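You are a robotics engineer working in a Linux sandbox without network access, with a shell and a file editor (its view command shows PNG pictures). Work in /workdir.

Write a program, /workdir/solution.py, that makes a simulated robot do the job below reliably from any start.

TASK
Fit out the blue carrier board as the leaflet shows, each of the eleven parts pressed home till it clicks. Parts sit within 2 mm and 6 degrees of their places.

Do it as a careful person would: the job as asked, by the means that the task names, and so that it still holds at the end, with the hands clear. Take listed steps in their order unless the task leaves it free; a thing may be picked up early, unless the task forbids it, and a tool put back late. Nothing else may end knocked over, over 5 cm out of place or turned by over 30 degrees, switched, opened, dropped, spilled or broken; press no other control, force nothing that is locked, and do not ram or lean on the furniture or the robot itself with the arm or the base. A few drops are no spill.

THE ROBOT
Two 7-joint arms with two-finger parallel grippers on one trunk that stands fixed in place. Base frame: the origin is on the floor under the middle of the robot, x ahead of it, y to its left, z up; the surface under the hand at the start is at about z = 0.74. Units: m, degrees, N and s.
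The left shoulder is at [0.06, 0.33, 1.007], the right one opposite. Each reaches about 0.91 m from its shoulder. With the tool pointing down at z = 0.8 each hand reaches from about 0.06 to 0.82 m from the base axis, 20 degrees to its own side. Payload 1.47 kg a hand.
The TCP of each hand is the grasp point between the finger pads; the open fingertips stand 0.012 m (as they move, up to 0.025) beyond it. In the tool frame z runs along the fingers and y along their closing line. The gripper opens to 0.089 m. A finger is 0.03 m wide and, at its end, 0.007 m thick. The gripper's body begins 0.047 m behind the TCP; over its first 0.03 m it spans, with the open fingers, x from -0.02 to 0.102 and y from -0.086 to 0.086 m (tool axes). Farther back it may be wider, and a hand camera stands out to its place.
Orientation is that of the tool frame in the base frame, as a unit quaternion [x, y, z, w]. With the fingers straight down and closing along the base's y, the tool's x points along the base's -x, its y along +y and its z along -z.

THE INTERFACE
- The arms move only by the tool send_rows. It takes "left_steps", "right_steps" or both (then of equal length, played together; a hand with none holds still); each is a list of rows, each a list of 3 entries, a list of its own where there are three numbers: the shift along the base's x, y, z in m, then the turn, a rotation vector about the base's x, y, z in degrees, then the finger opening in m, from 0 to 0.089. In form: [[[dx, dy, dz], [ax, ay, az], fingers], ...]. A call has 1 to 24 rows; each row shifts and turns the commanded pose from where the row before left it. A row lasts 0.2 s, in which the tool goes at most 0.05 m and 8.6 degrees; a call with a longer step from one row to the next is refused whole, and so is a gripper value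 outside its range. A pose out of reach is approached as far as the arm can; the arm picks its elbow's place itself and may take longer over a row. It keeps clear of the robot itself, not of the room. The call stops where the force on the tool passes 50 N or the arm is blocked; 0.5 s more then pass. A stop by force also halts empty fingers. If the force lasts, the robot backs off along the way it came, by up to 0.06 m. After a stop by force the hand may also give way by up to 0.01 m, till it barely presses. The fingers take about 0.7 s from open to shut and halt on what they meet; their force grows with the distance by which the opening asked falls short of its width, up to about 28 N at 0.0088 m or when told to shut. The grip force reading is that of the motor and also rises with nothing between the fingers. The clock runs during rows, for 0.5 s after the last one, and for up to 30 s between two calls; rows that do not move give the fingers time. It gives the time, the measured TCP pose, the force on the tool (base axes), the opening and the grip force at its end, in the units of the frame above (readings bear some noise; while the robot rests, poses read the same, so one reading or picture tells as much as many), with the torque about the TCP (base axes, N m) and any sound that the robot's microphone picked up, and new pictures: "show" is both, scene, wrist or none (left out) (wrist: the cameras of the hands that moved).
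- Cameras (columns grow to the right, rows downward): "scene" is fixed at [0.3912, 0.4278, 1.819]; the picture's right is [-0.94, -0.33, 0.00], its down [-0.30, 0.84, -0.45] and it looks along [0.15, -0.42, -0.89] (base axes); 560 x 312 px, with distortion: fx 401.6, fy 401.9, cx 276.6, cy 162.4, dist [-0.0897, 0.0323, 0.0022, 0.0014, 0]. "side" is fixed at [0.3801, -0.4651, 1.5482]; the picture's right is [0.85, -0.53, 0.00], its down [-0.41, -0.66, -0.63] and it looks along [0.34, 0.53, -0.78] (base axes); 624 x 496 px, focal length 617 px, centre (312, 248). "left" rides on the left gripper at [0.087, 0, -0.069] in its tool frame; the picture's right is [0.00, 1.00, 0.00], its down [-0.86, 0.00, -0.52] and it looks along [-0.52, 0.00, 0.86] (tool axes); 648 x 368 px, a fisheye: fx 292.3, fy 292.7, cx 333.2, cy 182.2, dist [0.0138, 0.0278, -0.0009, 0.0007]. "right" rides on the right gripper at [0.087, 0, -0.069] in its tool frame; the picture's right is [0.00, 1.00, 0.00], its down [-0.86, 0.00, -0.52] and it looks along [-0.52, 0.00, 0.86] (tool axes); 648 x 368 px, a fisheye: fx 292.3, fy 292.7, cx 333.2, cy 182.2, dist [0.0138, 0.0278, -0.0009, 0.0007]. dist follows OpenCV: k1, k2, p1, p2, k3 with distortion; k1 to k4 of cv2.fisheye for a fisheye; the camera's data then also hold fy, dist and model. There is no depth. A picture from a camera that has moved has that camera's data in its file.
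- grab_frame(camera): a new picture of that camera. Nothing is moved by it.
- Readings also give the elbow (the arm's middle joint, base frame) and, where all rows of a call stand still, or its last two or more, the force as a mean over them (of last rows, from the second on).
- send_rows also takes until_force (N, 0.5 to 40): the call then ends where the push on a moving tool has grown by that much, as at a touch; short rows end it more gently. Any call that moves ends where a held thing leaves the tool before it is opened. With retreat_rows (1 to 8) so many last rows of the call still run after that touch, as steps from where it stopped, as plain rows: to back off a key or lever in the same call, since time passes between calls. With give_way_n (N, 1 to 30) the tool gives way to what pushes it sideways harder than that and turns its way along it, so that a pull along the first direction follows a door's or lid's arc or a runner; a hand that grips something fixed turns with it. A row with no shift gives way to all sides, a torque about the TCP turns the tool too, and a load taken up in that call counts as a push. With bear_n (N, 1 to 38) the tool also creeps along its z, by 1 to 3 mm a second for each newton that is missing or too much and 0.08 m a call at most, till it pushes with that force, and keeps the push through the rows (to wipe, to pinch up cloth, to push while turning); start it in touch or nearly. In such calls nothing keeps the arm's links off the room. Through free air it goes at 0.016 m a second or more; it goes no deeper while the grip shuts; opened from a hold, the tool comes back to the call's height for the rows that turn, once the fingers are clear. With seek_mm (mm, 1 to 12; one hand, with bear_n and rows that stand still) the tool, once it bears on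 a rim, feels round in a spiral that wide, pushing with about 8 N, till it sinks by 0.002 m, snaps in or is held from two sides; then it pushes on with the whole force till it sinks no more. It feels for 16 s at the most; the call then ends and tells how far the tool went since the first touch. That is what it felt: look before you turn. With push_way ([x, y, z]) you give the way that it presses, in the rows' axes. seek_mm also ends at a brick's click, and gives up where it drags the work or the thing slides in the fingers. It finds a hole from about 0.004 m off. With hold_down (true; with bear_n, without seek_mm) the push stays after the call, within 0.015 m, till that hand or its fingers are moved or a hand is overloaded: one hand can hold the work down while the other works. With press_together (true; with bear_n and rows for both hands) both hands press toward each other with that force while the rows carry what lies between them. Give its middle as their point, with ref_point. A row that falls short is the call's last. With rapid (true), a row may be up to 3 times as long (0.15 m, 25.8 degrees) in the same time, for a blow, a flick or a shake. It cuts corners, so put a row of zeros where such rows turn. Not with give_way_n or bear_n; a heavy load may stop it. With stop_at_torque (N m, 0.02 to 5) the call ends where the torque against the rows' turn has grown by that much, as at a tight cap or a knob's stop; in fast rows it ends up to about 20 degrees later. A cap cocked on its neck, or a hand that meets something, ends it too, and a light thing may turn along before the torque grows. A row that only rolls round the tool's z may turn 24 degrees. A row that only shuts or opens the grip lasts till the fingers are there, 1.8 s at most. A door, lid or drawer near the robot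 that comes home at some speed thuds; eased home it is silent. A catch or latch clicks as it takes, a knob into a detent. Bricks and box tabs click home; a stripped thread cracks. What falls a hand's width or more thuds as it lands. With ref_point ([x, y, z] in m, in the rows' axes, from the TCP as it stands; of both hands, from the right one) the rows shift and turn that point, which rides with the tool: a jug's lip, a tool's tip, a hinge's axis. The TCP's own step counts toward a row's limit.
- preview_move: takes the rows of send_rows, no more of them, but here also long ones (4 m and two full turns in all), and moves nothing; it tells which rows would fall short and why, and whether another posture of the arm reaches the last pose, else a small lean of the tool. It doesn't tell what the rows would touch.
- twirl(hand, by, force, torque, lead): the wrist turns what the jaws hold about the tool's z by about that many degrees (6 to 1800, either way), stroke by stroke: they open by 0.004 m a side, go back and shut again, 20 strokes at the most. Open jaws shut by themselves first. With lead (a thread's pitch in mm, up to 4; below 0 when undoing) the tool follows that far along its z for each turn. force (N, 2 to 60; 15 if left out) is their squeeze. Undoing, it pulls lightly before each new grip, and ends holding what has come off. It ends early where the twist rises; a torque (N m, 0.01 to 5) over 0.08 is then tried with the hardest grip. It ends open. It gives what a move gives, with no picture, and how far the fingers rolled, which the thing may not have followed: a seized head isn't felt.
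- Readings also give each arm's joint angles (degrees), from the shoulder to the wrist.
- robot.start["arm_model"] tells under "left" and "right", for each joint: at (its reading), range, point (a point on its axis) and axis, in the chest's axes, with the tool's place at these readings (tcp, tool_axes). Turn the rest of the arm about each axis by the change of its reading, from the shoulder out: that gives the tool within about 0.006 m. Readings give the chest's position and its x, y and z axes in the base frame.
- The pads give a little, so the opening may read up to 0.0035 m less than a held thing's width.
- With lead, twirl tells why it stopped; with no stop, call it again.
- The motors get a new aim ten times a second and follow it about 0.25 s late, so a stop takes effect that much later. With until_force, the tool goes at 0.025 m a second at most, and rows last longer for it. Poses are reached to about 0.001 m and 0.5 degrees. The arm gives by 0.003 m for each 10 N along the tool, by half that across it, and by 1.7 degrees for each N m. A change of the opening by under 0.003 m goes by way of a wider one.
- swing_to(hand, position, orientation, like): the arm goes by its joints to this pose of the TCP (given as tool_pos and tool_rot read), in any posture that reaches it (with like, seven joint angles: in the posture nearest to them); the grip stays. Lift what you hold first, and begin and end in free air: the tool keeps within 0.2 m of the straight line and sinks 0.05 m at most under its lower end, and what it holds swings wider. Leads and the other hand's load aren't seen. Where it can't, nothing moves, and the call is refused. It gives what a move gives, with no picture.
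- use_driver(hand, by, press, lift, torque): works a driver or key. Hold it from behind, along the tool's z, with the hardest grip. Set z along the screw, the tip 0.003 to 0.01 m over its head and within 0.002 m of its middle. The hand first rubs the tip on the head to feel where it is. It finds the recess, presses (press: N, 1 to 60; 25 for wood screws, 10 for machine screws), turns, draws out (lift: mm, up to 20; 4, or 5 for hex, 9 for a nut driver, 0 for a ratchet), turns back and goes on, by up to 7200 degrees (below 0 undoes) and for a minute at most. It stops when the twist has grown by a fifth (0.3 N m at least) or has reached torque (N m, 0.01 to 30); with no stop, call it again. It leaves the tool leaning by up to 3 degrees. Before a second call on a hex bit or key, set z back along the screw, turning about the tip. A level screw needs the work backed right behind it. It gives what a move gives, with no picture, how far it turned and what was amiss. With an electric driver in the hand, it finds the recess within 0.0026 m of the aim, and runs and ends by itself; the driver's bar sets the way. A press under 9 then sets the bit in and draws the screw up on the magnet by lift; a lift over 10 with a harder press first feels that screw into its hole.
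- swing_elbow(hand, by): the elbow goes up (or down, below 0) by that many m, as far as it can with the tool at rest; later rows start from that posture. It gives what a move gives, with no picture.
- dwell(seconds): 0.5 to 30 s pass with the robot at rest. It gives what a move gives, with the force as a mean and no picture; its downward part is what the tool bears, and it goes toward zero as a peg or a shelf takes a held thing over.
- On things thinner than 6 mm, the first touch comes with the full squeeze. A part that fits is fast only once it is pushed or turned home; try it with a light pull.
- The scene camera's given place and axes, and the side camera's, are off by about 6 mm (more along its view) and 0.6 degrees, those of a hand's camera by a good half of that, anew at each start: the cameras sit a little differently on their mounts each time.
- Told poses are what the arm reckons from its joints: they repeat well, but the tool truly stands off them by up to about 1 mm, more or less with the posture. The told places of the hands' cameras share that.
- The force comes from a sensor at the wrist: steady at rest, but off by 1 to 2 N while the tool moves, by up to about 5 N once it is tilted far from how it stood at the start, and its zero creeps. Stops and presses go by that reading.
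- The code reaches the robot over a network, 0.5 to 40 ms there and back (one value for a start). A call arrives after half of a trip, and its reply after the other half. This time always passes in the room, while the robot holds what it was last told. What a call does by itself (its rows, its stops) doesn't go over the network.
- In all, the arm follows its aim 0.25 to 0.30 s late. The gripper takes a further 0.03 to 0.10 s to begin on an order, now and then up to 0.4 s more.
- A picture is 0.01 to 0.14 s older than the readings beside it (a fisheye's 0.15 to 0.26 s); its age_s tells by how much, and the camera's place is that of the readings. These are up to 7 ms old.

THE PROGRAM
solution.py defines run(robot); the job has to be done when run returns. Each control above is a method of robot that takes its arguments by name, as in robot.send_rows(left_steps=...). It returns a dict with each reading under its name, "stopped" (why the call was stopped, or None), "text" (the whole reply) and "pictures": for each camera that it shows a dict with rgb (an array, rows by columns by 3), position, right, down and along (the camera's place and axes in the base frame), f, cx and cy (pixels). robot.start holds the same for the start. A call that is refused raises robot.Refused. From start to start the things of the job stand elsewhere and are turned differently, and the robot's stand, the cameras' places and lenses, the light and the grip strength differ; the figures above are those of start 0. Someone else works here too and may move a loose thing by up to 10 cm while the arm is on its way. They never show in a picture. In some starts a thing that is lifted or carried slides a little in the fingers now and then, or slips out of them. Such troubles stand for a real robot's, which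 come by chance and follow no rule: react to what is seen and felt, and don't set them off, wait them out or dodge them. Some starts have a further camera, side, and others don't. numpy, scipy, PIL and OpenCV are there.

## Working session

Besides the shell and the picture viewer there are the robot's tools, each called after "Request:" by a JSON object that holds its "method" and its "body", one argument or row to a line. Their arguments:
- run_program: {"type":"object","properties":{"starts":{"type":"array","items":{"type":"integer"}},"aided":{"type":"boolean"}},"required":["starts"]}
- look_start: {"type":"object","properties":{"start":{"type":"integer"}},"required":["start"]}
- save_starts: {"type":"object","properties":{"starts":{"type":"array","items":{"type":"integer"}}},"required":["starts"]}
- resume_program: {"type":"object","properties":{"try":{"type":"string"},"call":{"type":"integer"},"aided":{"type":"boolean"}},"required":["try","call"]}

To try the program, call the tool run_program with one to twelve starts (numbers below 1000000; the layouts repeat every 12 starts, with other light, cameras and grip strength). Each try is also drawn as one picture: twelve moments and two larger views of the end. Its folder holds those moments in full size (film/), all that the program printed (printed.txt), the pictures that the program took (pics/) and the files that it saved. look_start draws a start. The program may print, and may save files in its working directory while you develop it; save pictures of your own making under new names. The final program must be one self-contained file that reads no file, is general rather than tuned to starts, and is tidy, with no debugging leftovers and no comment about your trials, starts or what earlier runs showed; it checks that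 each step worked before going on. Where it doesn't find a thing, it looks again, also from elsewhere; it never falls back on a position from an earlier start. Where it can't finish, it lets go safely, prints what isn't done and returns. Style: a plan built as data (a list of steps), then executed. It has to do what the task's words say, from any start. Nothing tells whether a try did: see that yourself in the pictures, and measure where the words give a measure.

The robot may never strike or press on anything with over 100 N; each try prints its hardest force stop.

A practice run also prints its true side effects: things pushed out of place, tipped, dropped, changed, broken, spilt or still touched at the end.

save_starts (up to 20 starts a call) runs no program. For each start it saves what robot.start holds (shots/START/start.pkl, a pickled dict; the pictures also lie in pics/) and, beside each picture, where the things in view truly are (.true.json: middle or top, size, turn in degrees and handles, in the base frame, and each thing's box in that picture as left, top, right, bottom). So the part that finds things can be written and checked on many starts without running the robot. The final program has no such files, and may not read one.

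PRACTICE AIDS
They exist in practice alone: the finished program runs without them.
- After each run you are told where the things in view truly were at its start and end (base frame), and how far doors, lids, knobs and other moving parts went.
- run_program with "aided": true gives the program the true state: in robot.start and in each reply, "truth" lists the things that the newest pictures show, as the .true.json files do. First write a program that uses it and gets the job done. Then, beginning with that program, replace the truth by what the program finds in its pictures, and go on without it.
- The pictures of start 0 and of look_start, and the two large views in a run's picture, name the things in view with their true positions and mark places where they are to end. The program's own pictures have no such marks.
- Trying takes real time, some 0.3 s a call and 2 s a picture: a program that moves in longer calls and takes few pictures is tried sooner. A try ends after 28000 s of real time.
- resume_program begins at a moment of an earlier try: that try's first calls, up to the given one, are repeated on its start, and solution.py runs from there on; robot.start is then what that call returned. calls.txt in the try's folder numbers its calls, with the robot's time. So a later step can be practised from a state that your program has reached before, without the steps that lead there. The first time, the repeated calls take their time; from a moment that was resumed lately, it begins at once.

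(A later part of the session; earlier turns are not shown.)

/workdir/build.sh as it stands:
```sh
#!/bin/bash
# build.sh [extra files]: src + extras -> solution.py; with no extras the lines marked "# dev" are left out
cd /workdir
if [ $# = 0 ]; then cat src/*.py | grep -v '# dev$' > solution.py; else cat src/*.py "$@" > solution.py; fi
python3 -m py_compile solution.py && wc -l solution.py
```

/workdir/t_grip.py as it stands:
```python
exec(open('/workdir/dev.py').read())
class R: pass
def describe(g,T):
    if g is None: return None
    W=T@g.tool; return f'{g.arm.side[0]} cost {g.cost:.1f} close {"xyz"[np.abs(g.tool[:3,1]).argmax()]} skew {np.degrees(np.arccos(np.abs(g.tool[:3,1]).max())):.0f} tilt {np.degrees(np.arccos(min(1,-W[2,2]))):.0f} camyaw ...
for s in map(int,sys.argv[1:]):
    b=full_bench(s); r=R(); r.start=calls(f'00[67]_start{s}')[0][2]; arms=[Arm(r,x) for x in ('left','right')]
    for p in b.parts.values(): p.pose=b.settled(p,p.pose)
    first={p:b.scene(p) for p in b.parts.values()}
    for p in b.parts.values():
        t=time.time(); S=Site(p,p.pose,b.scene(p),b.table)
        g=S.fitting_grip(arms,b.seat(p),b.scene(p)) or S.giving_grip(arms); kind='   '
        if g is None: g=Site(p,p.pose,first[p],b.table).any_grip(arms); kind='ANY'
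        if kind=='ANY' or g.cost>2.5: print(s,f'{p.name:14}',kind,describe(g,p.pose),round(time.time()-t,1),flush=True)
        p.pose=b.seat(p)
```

```bash
cd /workdir; cat src/60_job.py
```

```text
# ---------------------------------------------------------------- the job

PLAN = [
    ("survey",),
    ("bring_out", "cooler"), ("bring_out", "relay"), ("bring_out", "power module"), ("bring_out", "blue fuse"), ("bring_out", "red fuse"),
    ("fit", "red module"), ("fit", "yellow module"), ("fit", "green module"), ("fit", "orange module"),
    ("fit", "cooler"),
    ("fit", "radio"), ("fit", "clock"),
    ("fit", "relay"), ("fit", "power module"),
    ("fit", "blue fuse"), ("fit", "red fuse"),
    ("check",),
]

# Camera places from the board's middle (ahead, toward the arm's own side), with the hand's yaw and lean.
TOUR = [(-0.22, 0.13, 0, 0), (0.04, 0.14, 0, 5), (-0.02, 0.03, 90, 0), (0.14, 0.06, 180, 20), (-0.07, 0.19, 270, 0)]
CAMERA_HEIGHT = TABLE_HEIGHT + 0.205
MEETING = np.array([0.40, 0.0, TABLE_HEIGHT + 0.16])
AIMS_OFF = np.array([(0, 0, 0), (0, 0, 0), (0, 1, 0), (0, -1, 0), (2, 0, 0), (-2, 0, 0)]) * MM


def fit_in_hand(views, shape, T, tool):
    """The likeliest match for a held part, which may have sunk or turned between the pads."""
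    closing, pads, middle = np.abs(tool[:3, 1]), tool @ pose(EZ * 0.015), pose(shape.middle)
    across, deviations = np.cross(tool[:3, 1], EZ), spread(2 - 1.8 * closing, 0.4 + 2.1 * closing)

    def odds(match):
        moved = difference(T @ middle, match.pose @ middle)
        return match.merit * np.exp(-np.sum((moved / spread((8, 8, 20 if moved[2] < 0 else 8), 20)) ** 2))

    starts = [shifted(pads @ turned(EY, angle) @ inverse(pads) @ T, (across * aside + EZ * rise) * MM)
              for aside, rise, angle in itertools.product((0, -4, 4), (0, -4, -8, 4), (0, -8, 8))]
    return max((fit(views, shape, start, [], deviations, (8, 5, 3, 2, 1.5), close=True) for start in starts), key=odds)


class Job:
    def __init__(self, robot):
        self.arms = [Arm(robot, side) for side in ("left", "right")]
        self.bench = Bench()

    def other(self, arm):
        return self.arms[arm is self.arms[0]]

    @staticmethod
    def park(arm):
        if arm.sign * arm.tool[1, 3] < 0.42 or arm.tool[2, 3] < TABLE_HEIGHT + 0.2:
            arm.travel(arm.aside(arm.joints))

    def look(self, arm):
        view, other = arm.look(), self.other(arm)
        view.others = [(other.hand(), other.tool)]
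        return view

    # ------------------------------------------------------------ finding things

    def tour(self, arm, centre, stops):
        """Views from the stops, each drawn toward the shoulder till the arm reaches it with the hand clear of tall things."""
        self.park(self.other(arm))
        arm.asked, views, hand = WIDE_OPEN, [], Shape(finger_boxes(WIDE_OPEN) + PALM, 0)
        for ahead, aside, yaw, lean in stops:
            stop = aimed((0, 0, 0), arm.sign * yaw, lean)
            stop = shifted(stop, np.r_[centre[:2] + [ahead, arm.sign * aside], CAMERA_HEIGHT] - (stop @ CAMERA)[:3, 3])
            for back in np.arange(0, 0.11, 0.02):
                T = shifted(stop, arm.inward(stop) * back)
                if arm.strain(T) < np.inf and all(shape.clearance(carry(inverse(at) @ T, hand.corners)).min() > 0.015
                                                  for shape, at in self.bench.tall):
                    with contextlib.suppress(Trouble):
                        arm.travel(T)
                        views.append(self.look(arm))
                    break
        return views

    def survey(self):
        """Finds the board, calibrates both cameras on it, and takes stock of the rest."""
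        bench, groups = self.bench, []
        for arm in self.arms:
            views = []
            for centre in ((0.6, 0), (0.7, 0), (0.6, -0.2)):
                views += self.tour(arm, np.array(centre), [(-0.24, 0.1, 0, 0), (-0.1, 0.02, 0, 0)][:1 + (bench.board is None)])
                fit_mount(views)
                if bench.board is not None or bench.find_board(views):
                    break
            else:
                raise Trouble("the board is not to be seen")
            groups.append(views + self.tour(arm, bench.board[:3, 3], TOUR))
        bench.register(groups)
        views = groups[0] + groups[1]
        chart = Chart(views, [(BOARD, bench.board)], bench.board[:3, 3], 0.56, 2.5 * MM)
        bench.find_holders(views, chart)
        bench.find_tall_things(views, chart)
        self.take_stock(views, bench.parts.values(), bench.board[:3, 3] - EX * 0.03, 0.35, 0.25)
        bench.find_clutter(views)
        bench.remember(views)

    def take_stock(self, views, parts, centre, half, enough):
        """Places those of the parts that the views show well enough, and notes where the others seem to be."""
        bench = self.bench
        for part in parts:
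            part.lose()
        for slotted in (True, False):
            chart = Chart(views, bench.scene(), centre, half, 1.25 * MM)
            for part in sorted((p for p in parts if p.slotted == slotted), key=lambda p: -p.shape.radius):
                match = bench.find(part, views, chart)
                if match.evidence > 0.08:
                    part.last = bench.settled(part, match.pose)
                    part.home = bench.seated(part, part.last)
                    if part.home or match.evidence > (0.125 if bench.in_holder(part.last) else enough):
                        part.pose = part.last
                print(f"{part.name}: {match.evidence:.2f}", part.pose is not None, None if part.last is None else part.last[:3, 3].round(4))  # dev

    def look_round(self, part, enough):
        """Looks from four sides at the place where a part was last."""
        place = part.last[:3, 3]
        ring = [(-0.1 * np.cos(yaw * DEG), -0.1 * np.sin(yaw * DEG), yaw, 15 * (place[0] > 0.65)) for yaw in (0, 90, 180, 270)]
        views = self.tour(self.arms[int(place[1] < 0)], place, ring)
        self.take_stock(views, [part], place, 0.15, enough)

    def look_everywhere(self, part, centre, enough):
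        """Looks the whole bench over for a part, and for the holders and what they hold."""
        bench = self.bench
        views = [view for arm in self.arms for view in self.tour(arm, centre, TOUR)]
        bench.find_holders(views, Chart(views, [(BOARD, bench.board)], centre, 0.56, 2.5 * MM))
        parts = [p for p in bench.parts.values() if p is part or p.pose is not None and bench.in_holder(p.pose)]
        self.take_stock(views, parts, bench.board[:3, 3] - EX * 0.03, 0.4, enough)

    def search(self, part):
        """Looks for a part round its last place and all over the bench in turn, each time from other places."""
        for ahead, enough in ((0.04, 0.24), (-0.07, 0.19), (None, 0.13)):
            if part.last is not None:
                self.look_round(part, enough)
            if part.pose is None and ahead:
                self.look_everywhere(part, self.bench.board[:3, 3] + EX * ahead, enough)
            if part.pose is not None:
                return
        raise Lost(f"the {part.name} is not to be seen")

    # ------------------------------------------------------------ taking and moving parts

    def site(self, part, T=None, scene=None):
        return Site(part, part.pose if T is None else T, scene or self.bench.scene(part), self.bench)

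    def approach(self, part, choose):
        """Brings a hand over a part for the grip that choose(arms) gives, and checks that grip against a look from there."""
        bench, grip = self.bench, choose(self.arms)
        for _ in range(3):
            if not grip:
                raise Trouble(f"there is no room to grip the {part.name}")
            arm = grip.arm
            self.park(self.other(arm))
            arm.asked = grip.opening
            arm.travel(part.pose @ shifted(grip.tool, grip.way * HOVER))
            known, seen = part.pose, bench.glance(part, self.look(arm))
            if seen is None:
                raise Trouble(f"the {part.name} is not where it was")
            part.pose, planned = seen, grip
            grip = choose([arm])
            if not grip and gap(known, seen)[0] < 1.5 * MM:
                part.pose, grip = known, planned
            grip = grip or choose(self.arms)
            if grip and grip.arm is arm and gap(arm.tool, part.pose @ grip.tool)[1] < 20:
                return grip
        raise Trouble(f"the {part.name} looks different each time")

    @staticmethod
    def close_on(part, grip):
        """Feels its way down to a grip and shuts the fingers; gives the way back up."""
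        arm, goal, way = grip.arm, part.pose @ grip.tool, part.pose[:3, :3] @ grip.way
        above = shifted(goal, way * 0.04)
        part.misses.append((part.pose, grip))
        arm.asked = grip.opening
        arm.move(above)
        depth = tip_length(grip.opening) - carry(inverse(grip.tool), part.body.corners)[:, 2].min()
        if grip.opening - grip.width < 6 * MM:
            if not arm.feel(shifted(goal, way * min(depth + 4 * MM, 0.035)), 0):
                arm.creep(goal, way, 2.5 * MM)
        else:
            arm.feel(goal)
        print(f"  {arm.side} grip {grip.purpose} {grip.cost:.1f} play {(grip.opening - grip.width) / 2 / MM:.0f}", (difference(goal, arm.tool) / spread(1, 1)).round(1))  # dev
        if gap(arm.tool, goal)[0] > np.clip(0.3 * depth, 2.5 * MM, 4.5 * MM):
            arm.move(above, step=0.012)
            raise Trouble(f"the fingers did not get down to the {part.name}")
        arm.rest()
        held = aligned(inverse(arm.tool) @ part.pose, part.body.middle, EY)
        arm.fingers(0.0)
        print(f"  width {grip.width / MM:.1f} {arm.opening / MM:.1f}", arm.force.round(1))  # dev
        if not 0.7 * grip.width - 1 * MM < arm.opening < grip.width + 2.5 * MM:
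            arm.fingers(grip.opening)
            arm.move(above, step=0.012)
            raise Trouble(f"the fingers did not close on the {part.name}")
        arm.part, arm.grip, arm.held = part, grip, shifted(held, -EY * carry(held, part.body.middle)[1])
        grip.width, part.pose, part.clicked, part.misses = arm.opening, None, False, []
        return way

    def lift(self, part, choose):
        grip = self.approach(part, choose)
        way = self.close_on(part, grip)
        grip.arm.move(shifted(grip.arm.tool, way * 0.012), shifted(grip.arm.tool, way * 0.05), step=0.012)

    def take(self, part):
        self.lift(part, lambda arms: self.site(part).route(arms) or self.site(part).any_grip(arms))

    @staticmethod
    def release(arm, way):
        part, arm.part = arm.part, None
        part.last = arm.tool @ arm.held
        arm.fingers(arm.grip.opening)
        arm.move(shifted(arm.tool, way * HOVER))

    def free_places(self):
        """Places in front of the board with nothing near them, the roomiest first."""
        bench = self.bench
        places = np.array([np.r_[bench.board[0, 3] - ahead, y, bench.table] for ahead in (0.17, 0.19, 0.21) for y in np.arange(-0.2, 0.21, 0.02)])
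        room = np.min([shape.clearance(carry(inverse(T), places)) for shape, T in bench.scene()]
                      + [np.linalg.norm(bench.clutter - places[:, None], axis=2).min(1, initial=1)], 0)
        return places[np.argsort(np.abs(places[:, 1]) * 0.1 - room.clip(0, 0.06))]

    def lower(self, arm, goal):
        """Brings the held part down till it touches the table, and lets it go."""
        self.park(self.other(arm))
        arm.travel(shifted(goal, EZ * 0.022))
        arm.feel(shifted(goal, -EZ * 0.008), 0.026)
        self.release(arm, -arm.tool[:3, 2])

    def put_down(self, arm):
        """Lays the held part on a free place, turned or tipped over so that it is easy to take from there."""
        part, table = arm.part, self.bench.table
        flat = pose(axes=aligned(arm.tool @ arm.held, part.body.middle, EZ)[:3, :3])
        if flat[2, 2] < -0.9:
            tipped = [flat @ turned(axis, angle) for axis in (EX, EY) for angle in (90, -90)]
            flat = min(tipped, key=lambda T: (T @ inverse(arm.held))[2, 2])
        for place in self.free_places()[:6]:
            poses = [turned(EZ, yaw) @ flat for yaw in range(0, 360, 30)]
            poses = [resting(part.shape, shifted(T, place - carry(T, part.body.middle)), table) for T in poses]
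            costs = [arm.strain(T @ inverse(arm.held)) for T in poses]
            for k in np.argsort(costs)[:6]:
                if costs[k] < np.inf and self.site(part, poses[k]).route(self.arms):
                    goal = poses[k] @ inverse(arm.held)
                    return self.lower(arm, shifted(goal, EZ * (table - arm.lowest([goal]))))
        self.let_go(arm)

    def let_go(self, arm):
        """Sets the held part down on a free place, however it may sit in the fingers."""
        goal = min((aimed(self.free_places()[0], yaw) for yaw in range(0, 360, 30)), key=arm.strain)
        self.lower(arm, shifted(goal, EZ * (self.bench.table - arm.lowest([goal]))))

    # ------------------------------------------------------------ from hand to hand

    @staticmethod
    def sideways(arm, back=0.0):
        """The hand level at the meeting place, pointing at the other side, with its camera below."""
        return pose(MEETING + EY * arm.sign * (0.025 + back), np.column_stack([-EZ, arm.sign * EX, -arm.sign * EY]))

    def hand_over(self, giver):
        """Turns a part that was lying upright, and passes it to the other hand, which takes it from above."""
        part, taker, bench = giver.part, self.other(giver), self.bench
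        self.park(taker)
        giver.travel(self.sideways(giver))
        own_view, scene = self.look(giver), bench.scene(part) + [(giver.hand(2), giver.tool)]
        T = own_view.tool @ giver.held
        for look in range(3):
            grip = self.site(part, T, scene).fitting_grip([taker])
            if not grip:
                raise Trouble(f"the {part.name} sits too deep in the fingers to be handed over")
            if look and gap(taker.tool, T @ grip.tool)[1] < 20:
                break
            taker.asked = grip.opening
            taker.travel(T @ shifted(grip.tool, grip.way * 0.04))
            match = fit_in_hand([own_view, self.look(taker)], part.shape, T, own_view.tool)
            print(f"  in the giving hand: {match.edges:.2f} {match.colour:.2f}", (difference(T, match.pose) / spread(1, 1)).round(1))  # dev
            T = match.pose if match.edges > 0.2 else T
        giver.held, part.pose = inverse(own_view.tool) @ T, T
        self.close_on(part, grip)
        giver.part = None
        giver.fingers(giver.opening + 0.03)
        self.measure(taker)

    def measure(self, arm):
        """Measures how a part sits in the hand at the meeting place; the other hand's camera sees it face on."""
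        helper, part = self.other(arm), arm.part
        helper.move(self.sideways(helper, 0.05))
        view, T = self.look(helper), arm.tool @ arm.held
        match = fit_in_hand([view], part.shape, T, arm.tool)
        print(f"  face on: {match.edges:.2f} {match.colour:.2f}", (difference(T, match.pose) / spread(1, 1)).round(1))  # dev
        if match.edges > 0.25:
            arm.held = inverse(arm.tool) @ match.pose
        helper.move(self.sideways(helper, 0.14))
        self.park(helper)

    def inspect(self, arm):
        helper = self.other(arm)
        upright = pose(MEETING + EZ * 0.005, np.diag(np.r_[np.ones(2) * np.sign((arm.tool @ arm.held)[0, 0]), 1]))
        arm.travel(upright @ inverse(arm.held))
        helper.asked = 0.05
        helper.travel(self.sideways(helper, 0.16))
        self.measure(arm)

    # ------------------------------------------------------------ pressing home

    def aim(self, arm):
        """Holds the part over its seat and looks at the board from there; gives the seat as this arm sees it."""
        part, bench = arm.part, self.bench
        seat = min(part.alike(bench.seat(part)), key=lambda T: arm.strain(T @ inverse(arm.held)))
        self.park(self.other(arm))
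        arm.travel(shifted(seat, EZ * 0.02) @ inverse(arm.held))
        view = self.look(arm)
        board = fit([view], BOARD, bench.board, bench.scene()[1:] + [(part.shape, view.tool @ arm.held)],
                    spread((1, 1, 0.4), (0.1, 0.1, 0.2)), (4, 3, 2, 1.5))
        print(f"  aim: board {board.edges:.2f}", (difference(bench.board, board.pose) / spread(1, 1)).round(1))  # dev
        return board.pose @ inverse(bench.board) @ seat if board.edges > 0.25 else seat

    def press(self, arm, seat):
        """Lowers the held part onto its seat and presses, a few newtons at a time; tells whether it clicked."""
        goal = seat @ inverse(arm.held)
        arm.move(shifted(goal, EZ * 0.018))
        arm.heard = []
        unloaded = arm.creep(goal, EZ, 1.8 * MM)
        touched = None
        for _ in range(16):
            load, left = arm.force - unloaded, difference(arm.tool, goal)
            if touched is None and load[2] > 1.2:
                touched = left[2]
            print("    ", load.round(1), (-left / spread(1, 1)).round(1), arm.heard, round(arm.opening / MM, 1))  # dev
            clicked = any("snap" in sound or "click" in sound for sound in arm.heard)
            on_rim = load[2] > 18 and left[2] - touched < 1.5 * MM
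            if clicked or on_rim or load[2] > 34 or left[2] > 0.005:
                break
            self.push(arm, seat, np.r_[0.5 * load[:2], -4.0])
        self.push(arm, seat, (load - EZ).clip([-9, -9, 0], None))
        return clicked

    @staticmethod
    def push(arm, seat, force):
        """Shifts the arm's aim by as much as it gives under a force at the seat, so that the tool stays where it is."""
        step = arm.linkage.give(arm.joints) @ np.r_[force, np.cross(seat[:3, 3] - arm.tool[:3, 3], force)]
        step[:3] += force * np.array([0.15, 0.15, 0.3]) * MM
        arm.send([step / 2, step / 2, np.zeros(6)])

    def press_home(self, arm):
        part = arm.part
        for attempt, off in enumerate(AIMS_OFF):
            if attempt % 2:
                self.inspect(arm)
            seat = self.aim(arm)
            part.clicked = self.press(arm, shifted(seat, off))
            if part.clicked:
                self.release(arm, EZ)
                if not self.bench.confirm(part, [self.look(arm)], seat):
                    raise Trouble(f"the {part.name} clicked but is not in its seat")
                return
            arm.move(shifted(arm.tool, EZ * 0.012), step=0.005)
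        arm.grip.purpose = "let_go"
        raise Trouble(f"the {part.name} does not go home")

    # ------------------------------------------------------------ the steps of the plan

    def recover(self, part, afresh):
        """Draws both hands back after trouble, and forgets where the part is unless one of them still has it."""
        for arm in self.arms:
            held, arm.part = arm.part, None
            arm.rest(1.0)
            if held and arm.opening > 1 * MM:
                if afresh or arm.opening < arm.grip.width - 2.5 * MM:
                    arm.grip.purpose = "let_go"
                arm.part, arm.grip.width = held, arm.opening
            elif held:
                part.last = arm.tool @ arm.held
                arm.fingers(0.008)
            if arm.lowest([arm.tool]) < CLEAR_HEIGHT:
                arm.follow(between(arm.tool, shifted(arm.tool, -arm.tool[:3, 2] * 0.04), 0.01))
        part.lose()
        if afresh and part.last is not None:
            self.bench.clutter = self.bench.clutter[np.linalg.norm(self.bench.clutter - part.last[:3, 3], axis=1) > 0.06]

    def work_on(self, part, done, take):
        """Does the next thing that a part needs till done() holds; after trouble it tries again or begins afresh."""
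        troubles, recovered = 0, 0
        for _ in range(90):
            holder = next((arm for arm in self.arms if arm.part is part), None)
            try:
                if recovered < troubles:
                    self.recover(part, troubles % 2 == 0)
                    recovered = troubles
                elif holder:
                    getattr(self, holder.grip.purpose)(holder)
                elif done():
                    return
                elif part.pose is None:
                    self.search(part)
                else:
                    take(part)
            except Trouble as trouble:
                print(trouble)
                troubles += trouble.weight
                if troubles > 11:
                    break
        raise Trouble(f"the {part.name} could not be fitted")

    def bring_out(self, name):
        """Moves a part to the front now if the parts fitted before it would be in the way later."""
        part, bench = self.bench.parts[name], self.bench
        with contextlib.suppress(Trouble):
            if part.pose is None:
                self.search(part)
            earlier = list(itertools.takewhile(lambda p: p is not part, bench.parts.values()))
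            gone = [p.shape for p in earlier]
            later = [thing for thing in bench.scene(part) if thing[0] not in gone] + [(p.shape, bench.seat(p)) for p in earlier]
            if self.site(part, scene=later).route(self.arms):
                return
            now, then = (self.site(part, scene=scene).any_grip(self.arms) for scene in (None, later))
            if now and (not then or now.cost < then.cost - 0.2):
                self.work_on(part, lambda: part.pose is not None and part.pose[0, 3] < bench.board[0, 3] - 0.1,
                             lambda _: self.lift(part, lambda arms: self.site(part).any_grip(arms)))

    def fit(self, name):
        part = self.bench.parts[name]
        self.work_on(part, lambda: part.home, self.take)

    def check(self):
        """Looks the board over once more, and fits again whatever is not in its seat."""
        bench = self.bench
        arm = min(self.arms, key=lambda a: abs(a.tool[1, 3]))
        views = self.tour(arm, bench.board[:3, 3], [(-0.2, 0.0, 0, 0), (-0.05, 0.1, 270, 0), (0.0, -0.08, 90, 0)])
        for part in bench.parts.values():
            if not bench.confirm(part, views, part.pose):
                self.fit(part.name)

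    def withdraw(self):
        """Puts down whatever is still held and takes both hands clear."""
        for arm in self.arms:
            with contextlib.suppress(Trouble):
                if arm.part:
                    self.recover(arm.part, True)
                if arm.part:
                    self.let_go(arm)
            with contextlib.suppress(Trouble):
                self.park(arm)


def run(robot):
    job = Job(robot)
    try:
        for step, *what in PLAN:
            print(step, *what)
            getattr(job, step)(*what)
    except Trouble as trouble:
        print(f"Not finished: {trouble}. Still to fit:", ", ".join(p.name for p in job.bench.parts.values() if not p.home))
    job.withdraw()
```

```bash
cd /workdir; cat t_gripshow.py; cat dev_tail.py; ls runs | tail -30; grep -n "power" -A6 runs/023_start323/log.txt | sed -n 1,120p
```

```text
"""t_gripshow.py RUN:part:n ...: look from above at recorded glance n, with the planned fingers drawn"""
exec(open('/workdir/dev.py').read())
exec(open('/workdir/t_grip.py').read().split('for s in')[0].split('class R: pass')[1])
ims=[]
for a in sys.argv[1:]:
    run,nm,n=a.split(':'); R=Run(run); r=type('R',(),{})(); r.start=R.C[0][2]; arms=[Arm(r,x) for x in ('left','right')]
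    f=[f for f in R.F if f['part']==nm and f['kind']=='glance' and f['n']>=int(n)][0]; b=R.bench(f); p=b.parts[nm]; T=b.settled(p,f['got']); v=R.views(f)[0]
    b.clutter=list(pickle.load(open(R.dir+'/states.pkl','rb')).values())[0][1]['extra']['clutter']
    S=Site(p,T,b.scene(p),b); g=S.route(arms) or S.any_grip(arms); print(a,f['n'],g.purpose,S.slack,describe(g,T))
    F=Shape(finger_boxes(g.width)[:3]+finger_boxes(g.width)[5:8],1.5)
    ims+=[overlay(v,[],carry(T,p.shape.middle),0.045,390),overlay(v,[(p.shape,T),(F,T@g.tool)],carry(T,p.shape.middle),0.045,390,scene=[])]
save('v/a.png',grid(ims,4))


# ----- recording of fits and searches (dev)
import pickle as _pk, sys as _sys
_PARTS = {}
def _name(shape):
    if shape is BOARD: return 'BOARD'
    if shape is LEAFLET: return 'LEAFLET'
    if shape is CASE: return 'CASE'
    if shape in HOLDERS: return ('HOLDER', list(HOLDERS).index(shape))
    return _PARTS.get(id(shape)) or ('BOXES', shape.low, shape.high, shape.paint)
def _scene(scene): return [(_name(s), T) for s, T in scene]
def _view(v): return dict(n=v.n, side=v.side, opening=v.opening, mount=v.lens.mount, frame=v.lens.frame, offset=v.offset, others=_scene(v.others))
def hook(job, count, out):
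    f = open(out, 'wb'); _PARTS.update({id(p.shape): p.name for p in job.bench.parts.values()})
    def put(**k): _pk.dump(dict(k, n=count(), board=job.bench.board, table=job.bench.table, bench=_scene(job.bench.scene())), f); f.flush()
    for arm in job.arms:
        def look(arm=arm, plain=arm.look):
            v = plain(); v.n, v.side = count(), arm.side
            return v
        arm.look = look
    plain_fit = globals().setdefault('_plain_fit_in_hand', fit_in_hand)
    def in_hand(views, shape, T, tool, scene=[]):
        m = plain_fit(views, shape, T, tool)
        put(kind=_sys._getframe(1).f_code.co_name, part=_name(shape), views=[_view(v) for v in views], T=T, tool=tool, scene=_scene(scene), got=m.pose, edges=m.edges)
        return m
    globals()['fit_in_hand'] = in_hand
    b = job.bench
    def find(part, views, chart, *a, plain=b.find, **k):
        m = plain(part, views, chart, *a, **k)
        put(kind='find', part=part.name, views=[_view(v) for v in views], chart=(chart.low, chart.size, chart.cell), got=m.pose, edges=m.edges, colour=m.colour, last=part.last)
        return m
    b.find = find
    def refine(part, views, T, *a, plain=b.refine, **k):
        m = plain(part, views, T, *a, **k); by = _sys._getframe(1).f_code.co_name
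        if by in ('glance', 'confirm'): put(kind=by, part=part.name, views=[_view(v) for v in views], T=T, got=m.pose, edges=m.edges, colour=m.colour)
        return m
    b.refine = refine


# ======================= development hooks
import pickle as _pickle, time as _time, base64 as _b64, zlib as _zlib
np.set_printoptions(precision=4, suppress=True, linewidth=170)
class Recorder:
    def __init__(s, robot):
        s._r = robot; s.start = robot.start; s.Refused = robot.Refused; s.n = 0; s.t = 0
        s._f = open('calls.pkl', 'wb'); _pickle.dump(('start', {}, robot.start), s._f)
    def __getattr__(s, name):
        def call(**kw):
            try: out = getattr(s._r, name)(**kw)
            except s.Refused as e:
                _pickle.dump((name, kw, str(e)), s._f); print('REFUSED', name, e); raise
            s.n += 1; s.t = out.get('t', s.t)
            _pickle.dump((name, kw, out), s._f); s._f.flush()
            extra = [l for l in out['text'].split('\n') if not l.startswith(('t:', 'left_', 'right_', 'chest', 'taken', 'left joints', 'right joints', '[{', 'stopped in row', 'heard: snap')) and l]
            if extra: print(f'   #{s.n} {name}:', ' | '.join(extra)[:330])
            return out
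        return call
def job_state(job):
    b = job.bench
    return dict(table=b.table, board=b.board, holders=[b.holders.get(h) for h in HOLDERS], tall=[(s is LEAFLET, T) for s, T in b.tall],
                parts={k: (p.pose, p.last, p.home, p.clicked) for k, p in b.parts.items()}, arms=[(a.lens.mount, a.lens.frame, a.offsets, a.asked) for a in job.arms],
                extra={k: getattr(b, k) for k in ('clutter',) if hasattr(b, k)})
def set_state(job, st):
    b = job.bench; b.table, b.board = st['table'], st['board']; b.holders = {h: T for h, T in zip(HOLDERS, st['holders']) if T is not None}
    b.tall = [(LEAFLET if l else CASE, T) for l, T in st['tall']]
    for k, v in st['parts'].items(): b.parts[k].pose, b.parts[k].last, b.parts[k].home, b.parts[k].clicked = v
    for a, v in zip(job.arms, st['arms']): a.lens.mount, a.lens.frame, a.offsets, a.asked = v; a.offsets = list(np.reshape(a.offsets, (-1, 3))[:1] * 0) if np.ndim(a.offsets) == 1 else a.offsets
    for k, v in st.get('extra', {}).items(): setattr(b, k, v)
RESUME = None
_run, _Job = run, Job
class Job(_Job):
    def __init__(self, robot):
        super().__init__(robot); self._rec = robot; self._t0 = _time.time(); self._states = {}; hook(self, lambda: robot.n, 'fits.pkl')
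        if RESUME: set_state(self, _pickle.loads(_zlib.decompress(_b64.b64decode(RESUME))))
        for step in {s[0] for s in PLAN}: setattr(self, step, self._wrap(step, getattr(self, step)))
    def _wrap(self, step, f):
        def g(*a):
            print(f'  [call {self._rec.n} t {self._rec.t:.0f} real {_time.time() - self._t0:.0f}]')
            if self.bench.board is not None:
                self._states[(step, *a)] = (self._rec.n, job_state(self)); _pickle.dump(self._states, open('states.pkl', 'wb'))
            return f(*a)
        return g
def run(robot):
    _run(Recorder(robot))
import builtins as _bi
_LOG = []
def print(*a, **k):
    if not _LOG: _LOG.append(open('log.txt', 'w'))
    line = ' '.join(map(str, a)); _LOG[0].write(line + '\n'); _LOG[0].flush()
    if not line.startswith((' ', 'fit ', 'bring_out ', 'survey', 'check')) and ' True [' not in line: _bi.print(line)
020_start106
020_start107
020_start108
020_start110
021_start111
021_start116
022_start200
022_start201
022_start202
022_start203
022_start204
022_start205
022_start206
022_start207
022_start208
022_start209
022_start210
022_start211
023_start312
023_start313
023_start314
023_start315
023_start316
023_start317
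023_start318
023_start319
023_start320
023_start321
023_start322
023_start323
9:power module: 0.48 True [0.6684 0.1841 0.7448]
10-cooler: 0.59 True [ 0.4278 -0.0932  0.739 ]
11-relay: 0.43 True [0.4265 0.0591 0.7468]
12-blue fuse: 0.54 True [ 0.77  -0.071  0.742]
13-red fuse: 0.57 True [ 0.41   -0.0063  0.742 ]
14-bring_out cooler
15-  [call 61 t 68 real 852]
--
18:bring_out power module
19-  [call 61 t 68 real 858]
20-bring_out blue fuse
21-  [call 61 t 68 real 890]
22-  seen from above: 0.66 0.47 0.66 0.47 [-0.4 -0.  -0.   0.2 -0.2  0.1]
23-  left grip put_down 3.2 play 7 [ 0.1 -0.5 -0.   0.1  0.  -0.1]
24-  width 19.2 18.5 [0.4 1.  1.3]
--
136:fit power module
137-  [call 424 t 554 real 1622]
138-  seen from above: 0.67 0.72 0.67 0.72 [ 0.2  0.6  0.  -0.6  1.7  0.3]
139-  left grip put_down 3.6 play 7 [ 0.1 -5.   5.7 -0.   0.1 -0.1]
140:the fingers did not get down to the power module
141:power module: 0.36 True [0.6692 0.184  0.7447]
142-  seen from above: 0.43 0.39 0.43 0.39 [-0.8 -0.2 -0.   0.2 -0.8 -0.8]
143-  left grip put_down 1.6 play 7 [-0.  -0.4 -0.6  0.2  0.  -0.1]
144-  width 46.6 43.6 [ 0.3  0.1 -0.3]
145:the power module slipped in the fingers
146:power module: 0.38 True [0.6639 0.1633 0.7541]
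147-  seen from above: 0.56 0.55 0.56 0.55 [ 0.4 -0.4 -0.  -0.3 -0.2 -0.2]
148-  left grip put_down 2.0 play 7 [ 0.1  0.7 -0.  -0.1  0.2  0.1]
149-  width 42.0 42.0 [ 0.7 -0.3 -0.4]
150:power module: 0.42 True [0.3713 0.0466 0.744 ]
151-  seen from above: 0.49 0.63 0.49 0.63 [ 0.4  0.9  0.  -0.6  0.6 -0.7]
152-  left grip hand_over 0.5 play 7 [ 1.   0.2 -0.2 -0.1  0.   0. ]
153-  width 42.0 42.0 [ 0.2 -0.3 -0.4]
154-  in the giving hand: 0.44 0.41 [-0.2  1.8 -4.2  0.1 -0.1 -0.1]
155-  right grip press_home 1.2 play 7 [ 0.1 -0.3  0.4 -0.2  0.2  0.1]
156-  width 11.5 12.1 [ 0.  -0.6  0. ]
--
166:  power module seated: 0.46 0.25 [ 0.   0.  -1.1  0.9 -0.7 -0. ]
167-fit blue fuse
168-  [call 579 t 784 real 1976]
169-  seen from above: 0.71 0.68 0.71 0.68 [-0.2  0.  -0.   0.1  0.1 -0.1]
170-  left grip hand_over 2.0 play 7 [ 0.5  0.4 -0.  -0.   0.   0.1]
171-  width 18.3 18.5 [ 0.9  0.4 -0.6]
172-  in the giving hand: 0.66 0.53 [-0.1 -1.1 -0.9 -2.9 -0.1  0.1]
--
213:  power module seated: 0.52 0.70 [-0.2  0.4 -1.1  0.8 -0.5  0.2]
214-  blue fuse seated: 0.56 0.92 [ -0.5  -0.3   0.3  -3.8  -1.1 179.6]
215-  red fuse seated: 0.65 0.88 [-0.3  0.1 -0.9 -0.2 -0.9 -0.3]
```

```bash
cd /workdir; cat dev.py; cat t_grip.py; cat resume.py
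```

```text
import glob, pickle, sys, time, json
def load(upto='99'):
    return ''.join(open(f).read() for f in sorted(glob.glob('/workdir/src/*.py')) if f.split('/')[-1] < upto)
exec(compile(load(), 'src', 'exec'))
np.set_printoptions(precision=4, suppress=True, linewidth=170)
def save(n, im): cv2.imwrite(n, np.ascontiguousarray(im[..., ::-1]) if im.ndim == 3 else im)
def grid(ims, n):
    ims = list(ims)
    while len(ims) % n: ims.append(ims[0] * 0)
    return np.vstack([np.hstack(ims[i:i + n]) for i in range(0, len(ims), n)])
def overlay(v, items, centre=None, half=None, size=400, scene=None, gamma=0.75, dots=True):
    """items: (shape,T); crop about a world point with half-size in m"""
    if centre is None: o = np.zeros(2); k = size / 648; sh = (size, int(368 * k))
    else:
        c = v.project(np.array(centre)); h = half / np.linalg.norm(v.eye - centre) * 292; o = c - h; k = size / (2 * h); sh = (size, size)
    im = cv2.warpAffine(v.image, np.array([[k, 0, -k * o[0]], [0, k, -k * o[1]]]), sh, flags=cv2.INTER_CUBIC)
    im = (255 * (im.clip(0, 255) / 255) ** gamma).astype(np.uint8)
    for s, T in items if dots else []:
        ol = Outline(v, s, T, [x for x in (v.scene if scene is None else scene) if x[0] is not s])
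        for p in (v.project(carry(T, ol.points)) - o) * k:
            cv2.circle(im, (int(p[0] * 16), int(p[1] * 16)), 16, (0, 255, 255), -1, cv2.LINE_AA, 4)
    return im
def refit_faces(obs, boxes, step, keyf=None, fixed=(), reach=2.0, prior=0.5):
    """obs: list of (view, T, scene); every distinct (axis, value, group) is one unknown; returns shifts in mm"""
    S = Shape(boxes, step); keys = {}; rows = []; rhs = []; W = []
    for v, T, scene in obs:
        ol = Outline(v, S, T, scene)
        if len(ol.points) < 4: continue
        loc = inverse(v.camera) @ T; ol.measure(loc, reach); e = ol.misfit(loc)
        J = [(ol.misfit(loc @ pose(a * 1e-5)) - e) * 100 for a in np.eye(3)]
        P = ol.points[:, None]
        on = (np.isclose(P, S.low, atol=1e-7) | np.isclose(P, S.high, atol=1e-7)) & (ol.ways[:, None] < .5)
        within = ((P > S.low - 1e-7) & (P < S.high + 1e-7)).all(2)
        bi = ((on.sum(2) == 2) & within).argmax(1)
        for n in range(len(e)):
            r = {}
            for a in range(3):
                if ol.ways[n, a] < .5:
                    k = ('xyz'[a], round(ol.points[n, a] * 1000, 2), keyf(bi[n]) if keyf and a < 2 else '')
                    if k[:2] not in fixed: r[keys.setdefault(k, len(keys))] = J[a][n]
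            rows.append(r); rhs.append(e[n]); W.append(ol.weights[n])
    A = np.zeros((len(rows), len(keys)), np.float32)
    for i, r in enumerate(rows):
        for k, x in r.items(): A[i, k] = x
    e = np.array(rhs); W = np.array(W); x = np.zeros(len(keys))
    for _ in range(8):
        w = W / (1 + ((e + A @ x) / 0.5) ** 2)
        x = -np.linalg.solve(A.T @ (A * w[:, None]) + np.eye(len(x)) / prior ** 2, A.T @ (w * e))
    return {k: (round(k[1] + x[i], 2), int((A[:, i] != 0) @ w)) for k, i in keys.items()}, np.median(np.abs(e + A @ x))
def show_faces(res, mn=8):
    G = {}
    for k, v in sorted(res[0].items(), key=lambda kv: (str(kv[0][2]), kv[0][0], kv[0][1])):
        if v[1] >= mn: G.setdefault((k[2], k[0]), []).append(f'{k[1]:g}>{v[0]:g}')
    for k, v in G.items(): print(k, ' '.join(v))
    print('median residual', res[1])
def calls(run):
    f = open((glob.glob(f'/workdir/runs/{run}/calls.pkl') or glob.glob(f'/workdir/runs/{run}*/calls.pkl'))[0], 'rb'); out = []
    try:
        while True: out.append(pickle.load(f))
    except (EOFError, pickle.UnpicklingError): return out
def truth(s):
    T = {}
    for f in glob.glob(f'/workdir/shots/{s}/pics/*.true.json'):
        for t in json.load(open(f))['things']: T[t['name']] = t
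    return T
def fit_pose(views, S, T, dev=spread(3,6), reaches=(8,5,3,2,1.5), rounds=2, scene=None):
    for r in range(rounds):
        ols=[Outline(v,S,T,v.scene+(scene or [])) for v in views]; C=[inverse(v.camera) for v in views]
        p=adjust(ols,lambda p:[c@nudged(T,p) for c in C],np.zeros(6),dev,reaches if r==0 else reaches[-2:])
        T=nudged(T,p)
    s=sum(o.support(c@T) for o,c in zip(ols,C))
    return T,s[0]/s[1]
def best_pose(views,S,t,lying,scene=None):
    out=[]
    for k in range(4):
        for f in ((1,-1) if lying else (0,)):
            R=spin(EZ,(t['yaw']+90*k)*DEG)@spin(EX,f*90*DEG)
            T=pose(np.array(t['centre'])-R@S.middle,R)
            out.append(fit_pose(views,S,T,scene=scene)+(k,f))
    return sorted(out,key=lambda o:-o[1])
def views_of(run):
    C=calls(run); M={'left':Lens(),'right':Lens()}; vs=[]; last=C[0][2]
    for i,c in enumerate(C):
        if c[0]=='grab_frame':
            side=c[1]['camera']; v=View(c[2]['pictures'][side],last[side+'_grip_width'],M[side]); v.side=side; v.call=i
            v.reading=pose(last[side+'_tool_pos'],Rotation.from_quat(last[side+'_tool_rot']).as_matrix()); vs.append(v)
        elif isinstance(c[2],dict) and 'left_tool_pos' in c[2]: last=c[2]
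    return vs
def survey(s): return views_of(f'00[67]_start{s}')
def true_of(T,name):
    k={'cooler':'copper chip cooler','radio':'purple radio stick','clock':'clock card','relay':'grey relay'}.get(name,name.replace(' module',' node module') if name!='power module' else name)
    return T.get(k)
def all_truth(s):
    T=truth(s)
    for c in calls(f'00[67]_start{s}'):
        for t in c[2].get('truth',[]): T[t['name']]=t
    return T
def bench_of(s):
    L,offs,B,table,H=pickle.load(open('/workdir/cal_all.pkl','rb'))[s]; vs=survey(s); b=Bench(); b.board,b.table,b.holders=B,table,dict(zip(HOLDERS,H))
    for v,o in zip(vs,offs): v.offset=o; v.lens.mount,v.lens.frame=L[v.side=='right']
    return b,vs
def full_bench(s):
    L,offs,B,table,H=pickle.load(open('/workdir/cal_all.pkl','rb'))[s]; b=Bench(); b.board,b.table,b.holders=B,table,dict(zip(HOLDERS,H))
    P,tall=pickle.load(open(f'/workdir/ref/found{s}.pkl','rb')); b.tall=[(LEAFLET if l else CASE,T) for l,T in tall]
    for k,T in P.items(): b.parts[k].pose=T
    return b
def topview(items,centre=(0.62,0),k=800,size=(420,520),label=''):
    im=np.full((size[0],size[1],3),200,np.uint8); cols=list(COLOURS.values()); polys=[]
    for s,T in items:
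        for c,p in zip(carry(T,s.corners).reshape(-1,8,3),s.paint): polys.append((c[:,2].max(),c,cols[p]))
    for _,c,col in sorted(polys,key=lambda e:e[0]):
        q=np.column_stack([size[1]/2-(c[:,1]-centre[1])*k,size[0]/2-(c[:,0]-centre[0])*k])
        cv2.fillConvexPoly(im,cv2.convexHull((q*16).astype(np.int32)),col,cv2.LINE_AA,4)
    cv2.putText(im,label,(5,20),0,0.6,(0,0,0),2); return im
PARTS=make_parts()
class Run:
    def __init__(s,run):
        s.dir=glob.glob(f'/workdir/runs/{run}*')[0]; s.all=calls(run); s.C=[c for c in s.all if isinstance(c[2],dict)]; s.F=[]
        try:
            f=open(s.dir+'/fits.pkl','rb')
            while True: s.F.append(pickle.load(f))
        except (EOFError,FileNotFoundError,pickle.UnpicklingError): pass
    def shape(s,n,parts=None):
        if isinstance(n,str): return {'BOARD':BOARD,'LEAFLET':LEAFLET,'CASE':CASE}.get(n) or (parts or PARTS)[n].shape
        return list(HOLDERS)[n[1]] if n[0]=='HOLDER' else Shape([(a/MM,b/MM,list(COLOURS)[n[3][k]] if len(n)>3 else 'finger') for k,(a,b) in enumerate(zip(n[1],n[2]))],0)
    def scene(s,L,parts=None): return [(s.shape(n,parts),T) for n,T in L]
    def view(s,d):
        v=View(s.C[d['n']][2]['pictures'][d['side']],d['opening'],Lens(d['mount'],d['frame'])); v.offset=d['offset']; v.others=s.scene(d['others']); v.n=d['n']; v.side=d['side']; return v
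    def views(s,f): return [s.view(d) for d in f['views']]
    def bench(s,f):
        b=Bench(); b.board,b.table=f['board'],f['table']
        for n,T in f['bench'][1:]:
            if n in('LEAFLET','CASE'): b.tall.append((s.shape(n),T))
            elif isinstance(n,str): b.parts[n].pose=T
            else: b.holders[s.shape(n)]=T
        return b
    def true(s,n,part,back=0):
        for c in s.C[n::-1][:back+1]:
            t=true_of({t['name']:t for t in c[2].get('truth',[])},part)
            if t: return t
exec(open('/workdir/dev.py').read())
class R: pass
def describe(g,T):
    if g is None: return None
    W=T@g.tool; return f'{g.arm.side[0]} cost {g.cost:.1f} close {"xyz"[np.abs(g.tool[:3,1]).argmax()]} skew {np.degrees(np.arccos(np.abs(g.tool[:3,1]).max())):.0f} tilt {np.degrees(np.arccos(min(1,-W[2,2]))):.0f} camyaw {np.degrees(np.arctan2(-W[1,0],-W[0,0])):.0f} w {g.width*1e3:.0f}/{g.opening*1e3:.0f} tcp {np.round(g.tool[:3,3]*1e3,1)}'
for s in map(int,sys.argv[1:]):
    b=full_bench(s); r=R(); r.start=calls(f'00[67]_start{s}')[0][2]; arms=[Arm(r,x) for x in ('left','right')]
    for p in b.parts.values(): p.pose=b.settled(p,p.pose)
    first={p:b.scene(p) for p in b.parts.values()}
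    for p in b.parts.values():
        t=time.time(); S=Site(p,p.pose,b.scene(p),b.table)
        g=S.fitting_grip(arms,b.seat(p),b.scene(p)) or S.giving_grip(arms); kind='   '
        if g is None: g=Site(p,p.pose,first[p],b.table).any_grip(arms); kind='ANY'
        if kind=='ANY' or g.cost>2.5: print(s,f'{p.name:14}',kind,describe(g,p.pose),round(time.time()-t,1),flush=True)
        p.pose=b.seat(p)
"""resume.py RUN step name [nsteps]: builds solution.py that carries on from that step; prints the call number"""
import sys,pickle,base64,zlib,glob,os
d=glob.glob(f'/workdir/runs/{sys.argv[1]}*')[0]; st=pickle.load(open(d+'/states.pkl','rb')); key=tuple(a for a in sys.argv[2:4] if a)
n,s=st[key]; count=int(sys.argv[4]) if len(sys.argv)>4 else 99
open('/tmp/res.py','w').write(f'RESUME={base64.b64encode(zlib.compress(pickle.dumps(s))).decode()!r}\nPLAN=PLAN[PLAN.index({key!r}):][:{count}]\n'+(open(sys.argv[5]).read() if len(sys.argv)>5 else ''))
f=open(d+'/calls.pkl','rb'); k=-1
try:
    while True: k+=isinstance(pickle.load(f)[2],dict)
except Exception: pass
n+=len(open(d+'/calls.txt').read().splitlines())-k
os.system('/workdir/build.sh dev_tail.py /tmp/res.py'); print(os.path.basename(d),'call',n)
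```

```bash
cd /workdir; python3 t_gripshow.py "023_start323:power module:424" "023_start323:power module:440" ; grep -n "fit power" -A14 runs/022_start203/log.txt runs/020_start107/log.txt runs/023_start317/log.txt runs/022_start209/log.txt| cut -c1-170
```

```text
023_start323:power module:424 429 put_down 1.0 l cost 2.2 close x skew 12 tilt 22 camyaw 92 w 46/60 tcp [ -1.8 -27.5   3.1]
023_start323:power module:440 460 put_down 1.0 l cost 1.6 close x skew 12 tilt 22 camyaw 91 w 47/61 tcp [ -1.5 -25.8   6.1]
runs/022_start203/log.txt:140:fit power module
runs/022_start203/log.txt-141-  [call 420 t 552 real 1256]
runs/022_start203/log.txt-142-  seen from above: 0.63 0.73 0.69 0.71 [-0.3 -0.2  0.  -1.7  5.9  2. ]
runs/022_start203/log.txt-143-  left grip put_down 1.5 play 7 [ 0.5 -0.9  2.1  0.2 -0.1 -0.3]
runs/022_start203/log.txt-144-  width 47.3 46.8 [ 0.1 -0.2  0.2]
runs/022_start203/log.txt-145-the power module slipped in the fingers
runs/022_start203/log.txt-146-power module: 0.47 True [0.3774 0.0372 0.7446]
runs/022_start203/log.txt-147-  seen from above: 0.55 0.68 0.55 0.68 [ 0.2  0.4  0.  -1.7  0.5  0.2]
runs/022_start203/log.txt-148-  right grip hand_over 0.5 play 7 [ 0.2 -0.8  0.2 -0.2 -0.1 -0. ]
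runs/022_start203/log.txt-149-  width 42.0 42.0 [-0.1  0.1  2.7]
runs/022_start203/log.txt-150-  in the giving hand: 0.43 0.36 [-0.   1.6 -0.2  4.5  0.  -0.1]
runs/022_start203/log.txt-151-  left grip press_home 0.4 play 7 [ 0.1 -0.4  0.5 -0.  -0.1  0.2]
runs/022_start203/log.txt-152-  width 11.5 12.8 [-0.1  1.1  0.7]
runs/022_start203/log.txt-153-  face on: 0.48 0.37 [ 0.3 -0.  -0.4 -0.  -0.2 -0. ]
runs/022_start203/log.txt-154-  aim: board 0.68 [-0.4  0.1  0.4 -0.1 -0.   0. ]
--
runs/020_start107/log.txt:137:fit power module
runs/020_start107/log.txt-138-  [call 383 t 493 real 824]
runs/020_start107/log.txt-139-  seen from above: 0.70 0.74 0.70 0.74 [ 0.2  0.6  0.  -0.5  1.7  0.2]
runs/020_start107/log.txt-140-  seen from above: 0.48 0.58 0.48 0.58 [-0.2  0.1  0.  -0.4 -1.5 -0.5]
runs/020_start107/log.txt-141-  left grip put_down 1.6 play 7 [  1.3 -10.8  12.4   0.1   0.   -0.1]
runs/020_start107/log.txt-142-the fingers did not get down to the power module
runs/020_start107/log.txt-143-power module: 0.30 True [0.6689 0.1839 0.7444]
runs/020_start107/log.txt-144-  seen from above: 0.47 0.40 0.47 0.40 [-0.7  0.2  0.   0.2 -1.  -0.7]
runs/020_start107/log.txt-145-  left grip put_down 2.1 play 4 [ 0.4  0.2 -0.2 -0.1 -0.1  0.1]
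runs/020_start107/log.txt-146-  width 46.0 45.6 [-0.9  0.  -0.2]
runs/020_start107/log.txt-147-the power module slipped in the fingers
runs/020_start107/log.txt-148-power module: 0.29 True [0.3774 0.0606 0.7439]
runs/020_start107/log.txt-149-  seen from above: 0.49 0.66 0.49 0.66 [ 0.5  0.9  0.  -1.1  0.1 -0.1]
runs/020_start107/log.txt-150-  right grip hand_over 0.5 play 7 [ 0.5 -0.9  0.1 -0.3  0.1  0.1]
runs/020_start107/log.txt-151-  width 42.0 42.1 [-0.5  0.2  0.2]
--
runs/023_start317/log.txt:146:fit power module
runs/023_start317/log.txt-147-  [call 470 t 633 real 1740]
runs/023_start317/log.txt-148-  seen from above: 0.45 0.61 0.45 0.61 [-0.   1.   0.  -0.7 -0.3 -0.1]
runs/023_start317/log.txt-149-  left grip hand_over 0.5 play 7 [ 0.4  0.4  0.9 -0.3  0.   0.1]
runs/023_start317/log.txt-150-  width 42.0 42.1 [ 0.  -0.1  0.9]
runs/023_start317/log.txt-151-  in the giving hand: 0.43 0.29 [ 0.1  2.1 -2.6 -1.7 -0.2  0.1]
runs/023_start317/log.txt-152-  right grip press_home 0.4 play 7 [-0.6 -0.2 -0.4  0.2  0.1  0. ]
runs/023_start317/log.txt-153-  width 11.5 11.9 [ 0.4 -0.9  0.7]
runs/023_start317/log.txt-154-  face on: 0.53 0.39 [ 0.1  0.   0.9  0.1 -0.2  0. ]
runs/023_start317/log.txt-155-  aim: board 0.60 [ 0.3 -0.3  0.2 -0.1 -0.  -0. ]
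runs/023_start317/log.txt-156-     [-0.1  0.8  4.8] [ 0.7  0.4  8.1  0.3 -0.1 -0.1] [] 11.9
runs/023_start317/log.txt-157-     [0.3 0.1 7.5] [ 0.5  0.3  7.9  0.3 -0.2 -0.2] [] 11.9
runs/023_start317/log.txt-158-     [0.6 0.8 9.7] [ 0.2  0.6  6.7  0.1 -0.3 -0.2] [] 11.9
runs/023_start317/log.txt-159-     [ 0.9  1.3 11.2] [ 0.1  0.5  6.3  0.1 -0.4 -0.2] [] 11.9
runs/023_start317/log.txt-160-     [-0.3  0.3 14.5] [ 0.2  0.6  5.4  0.1 -0.4 -0.2] [] 11.9
--
runs/022_start209/log.txt:237:fit power module
runs/022_start209/log.txt-238-  [call 1145 t 1948 real 3709]
runs/022_start209/log.txt-239-  seen from above: 0.45 0.62 0.47 0.61 [ 0.5  1.1  0.   1.4 -0.3 -0.6]
runs/022_start209/log.txt-240-  left grip hand_over 0.5 play 7 [ 0.4 -0.6 -0.1 -0.1  0.1  0.1]
runs/022_start209/log.txt-241-  width 42.0 42.0 [ 0.   0.5 -0.2]
runs/022_start209/log.txt-242-   #1159 send_rows: heard: thud
runs/022_start209/log.txt-243-the power module slipped in the fingers
runs/022_start209/log.txt-244-power module: 0.40 True [0.3998 0.0266 0.7457]
runs/022_start209/log.txt-245-  seen from above: 0.58 0.59 0.58 0.59 [-0.2  0.4  0.  -0.1  0.4  0.4]
runs/022_start209/log.txt-246-  left grip hand_over 0.5 play 7 [ 0.4 -0.1  0.3  0.1 -0.2  0.1]
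runs/022_start209/log.txt-247-  width 42.0 42.0 [ 0.1  0.2 -0.4]
runs/022_start209/log.txt-248-  in the giving hand: 0.61 0.34 [-0.   1.6 -1.1  0.2  0.1 -0. ]
runs/022_start209/log.txt-249-  right grip press_home 0.4 play 7 [ 0.2  0.5  0.8 -0.  -0.1 -0.2]
runs/022_start209/log.txt-250-  width 11.5 11.9 [0.  0.5 0.3]
runs/022_start209/log.txt-251-  face on: 0.53 0.51 [ 0.3 -0.  -1.   0.1  0.8  0.2]
```

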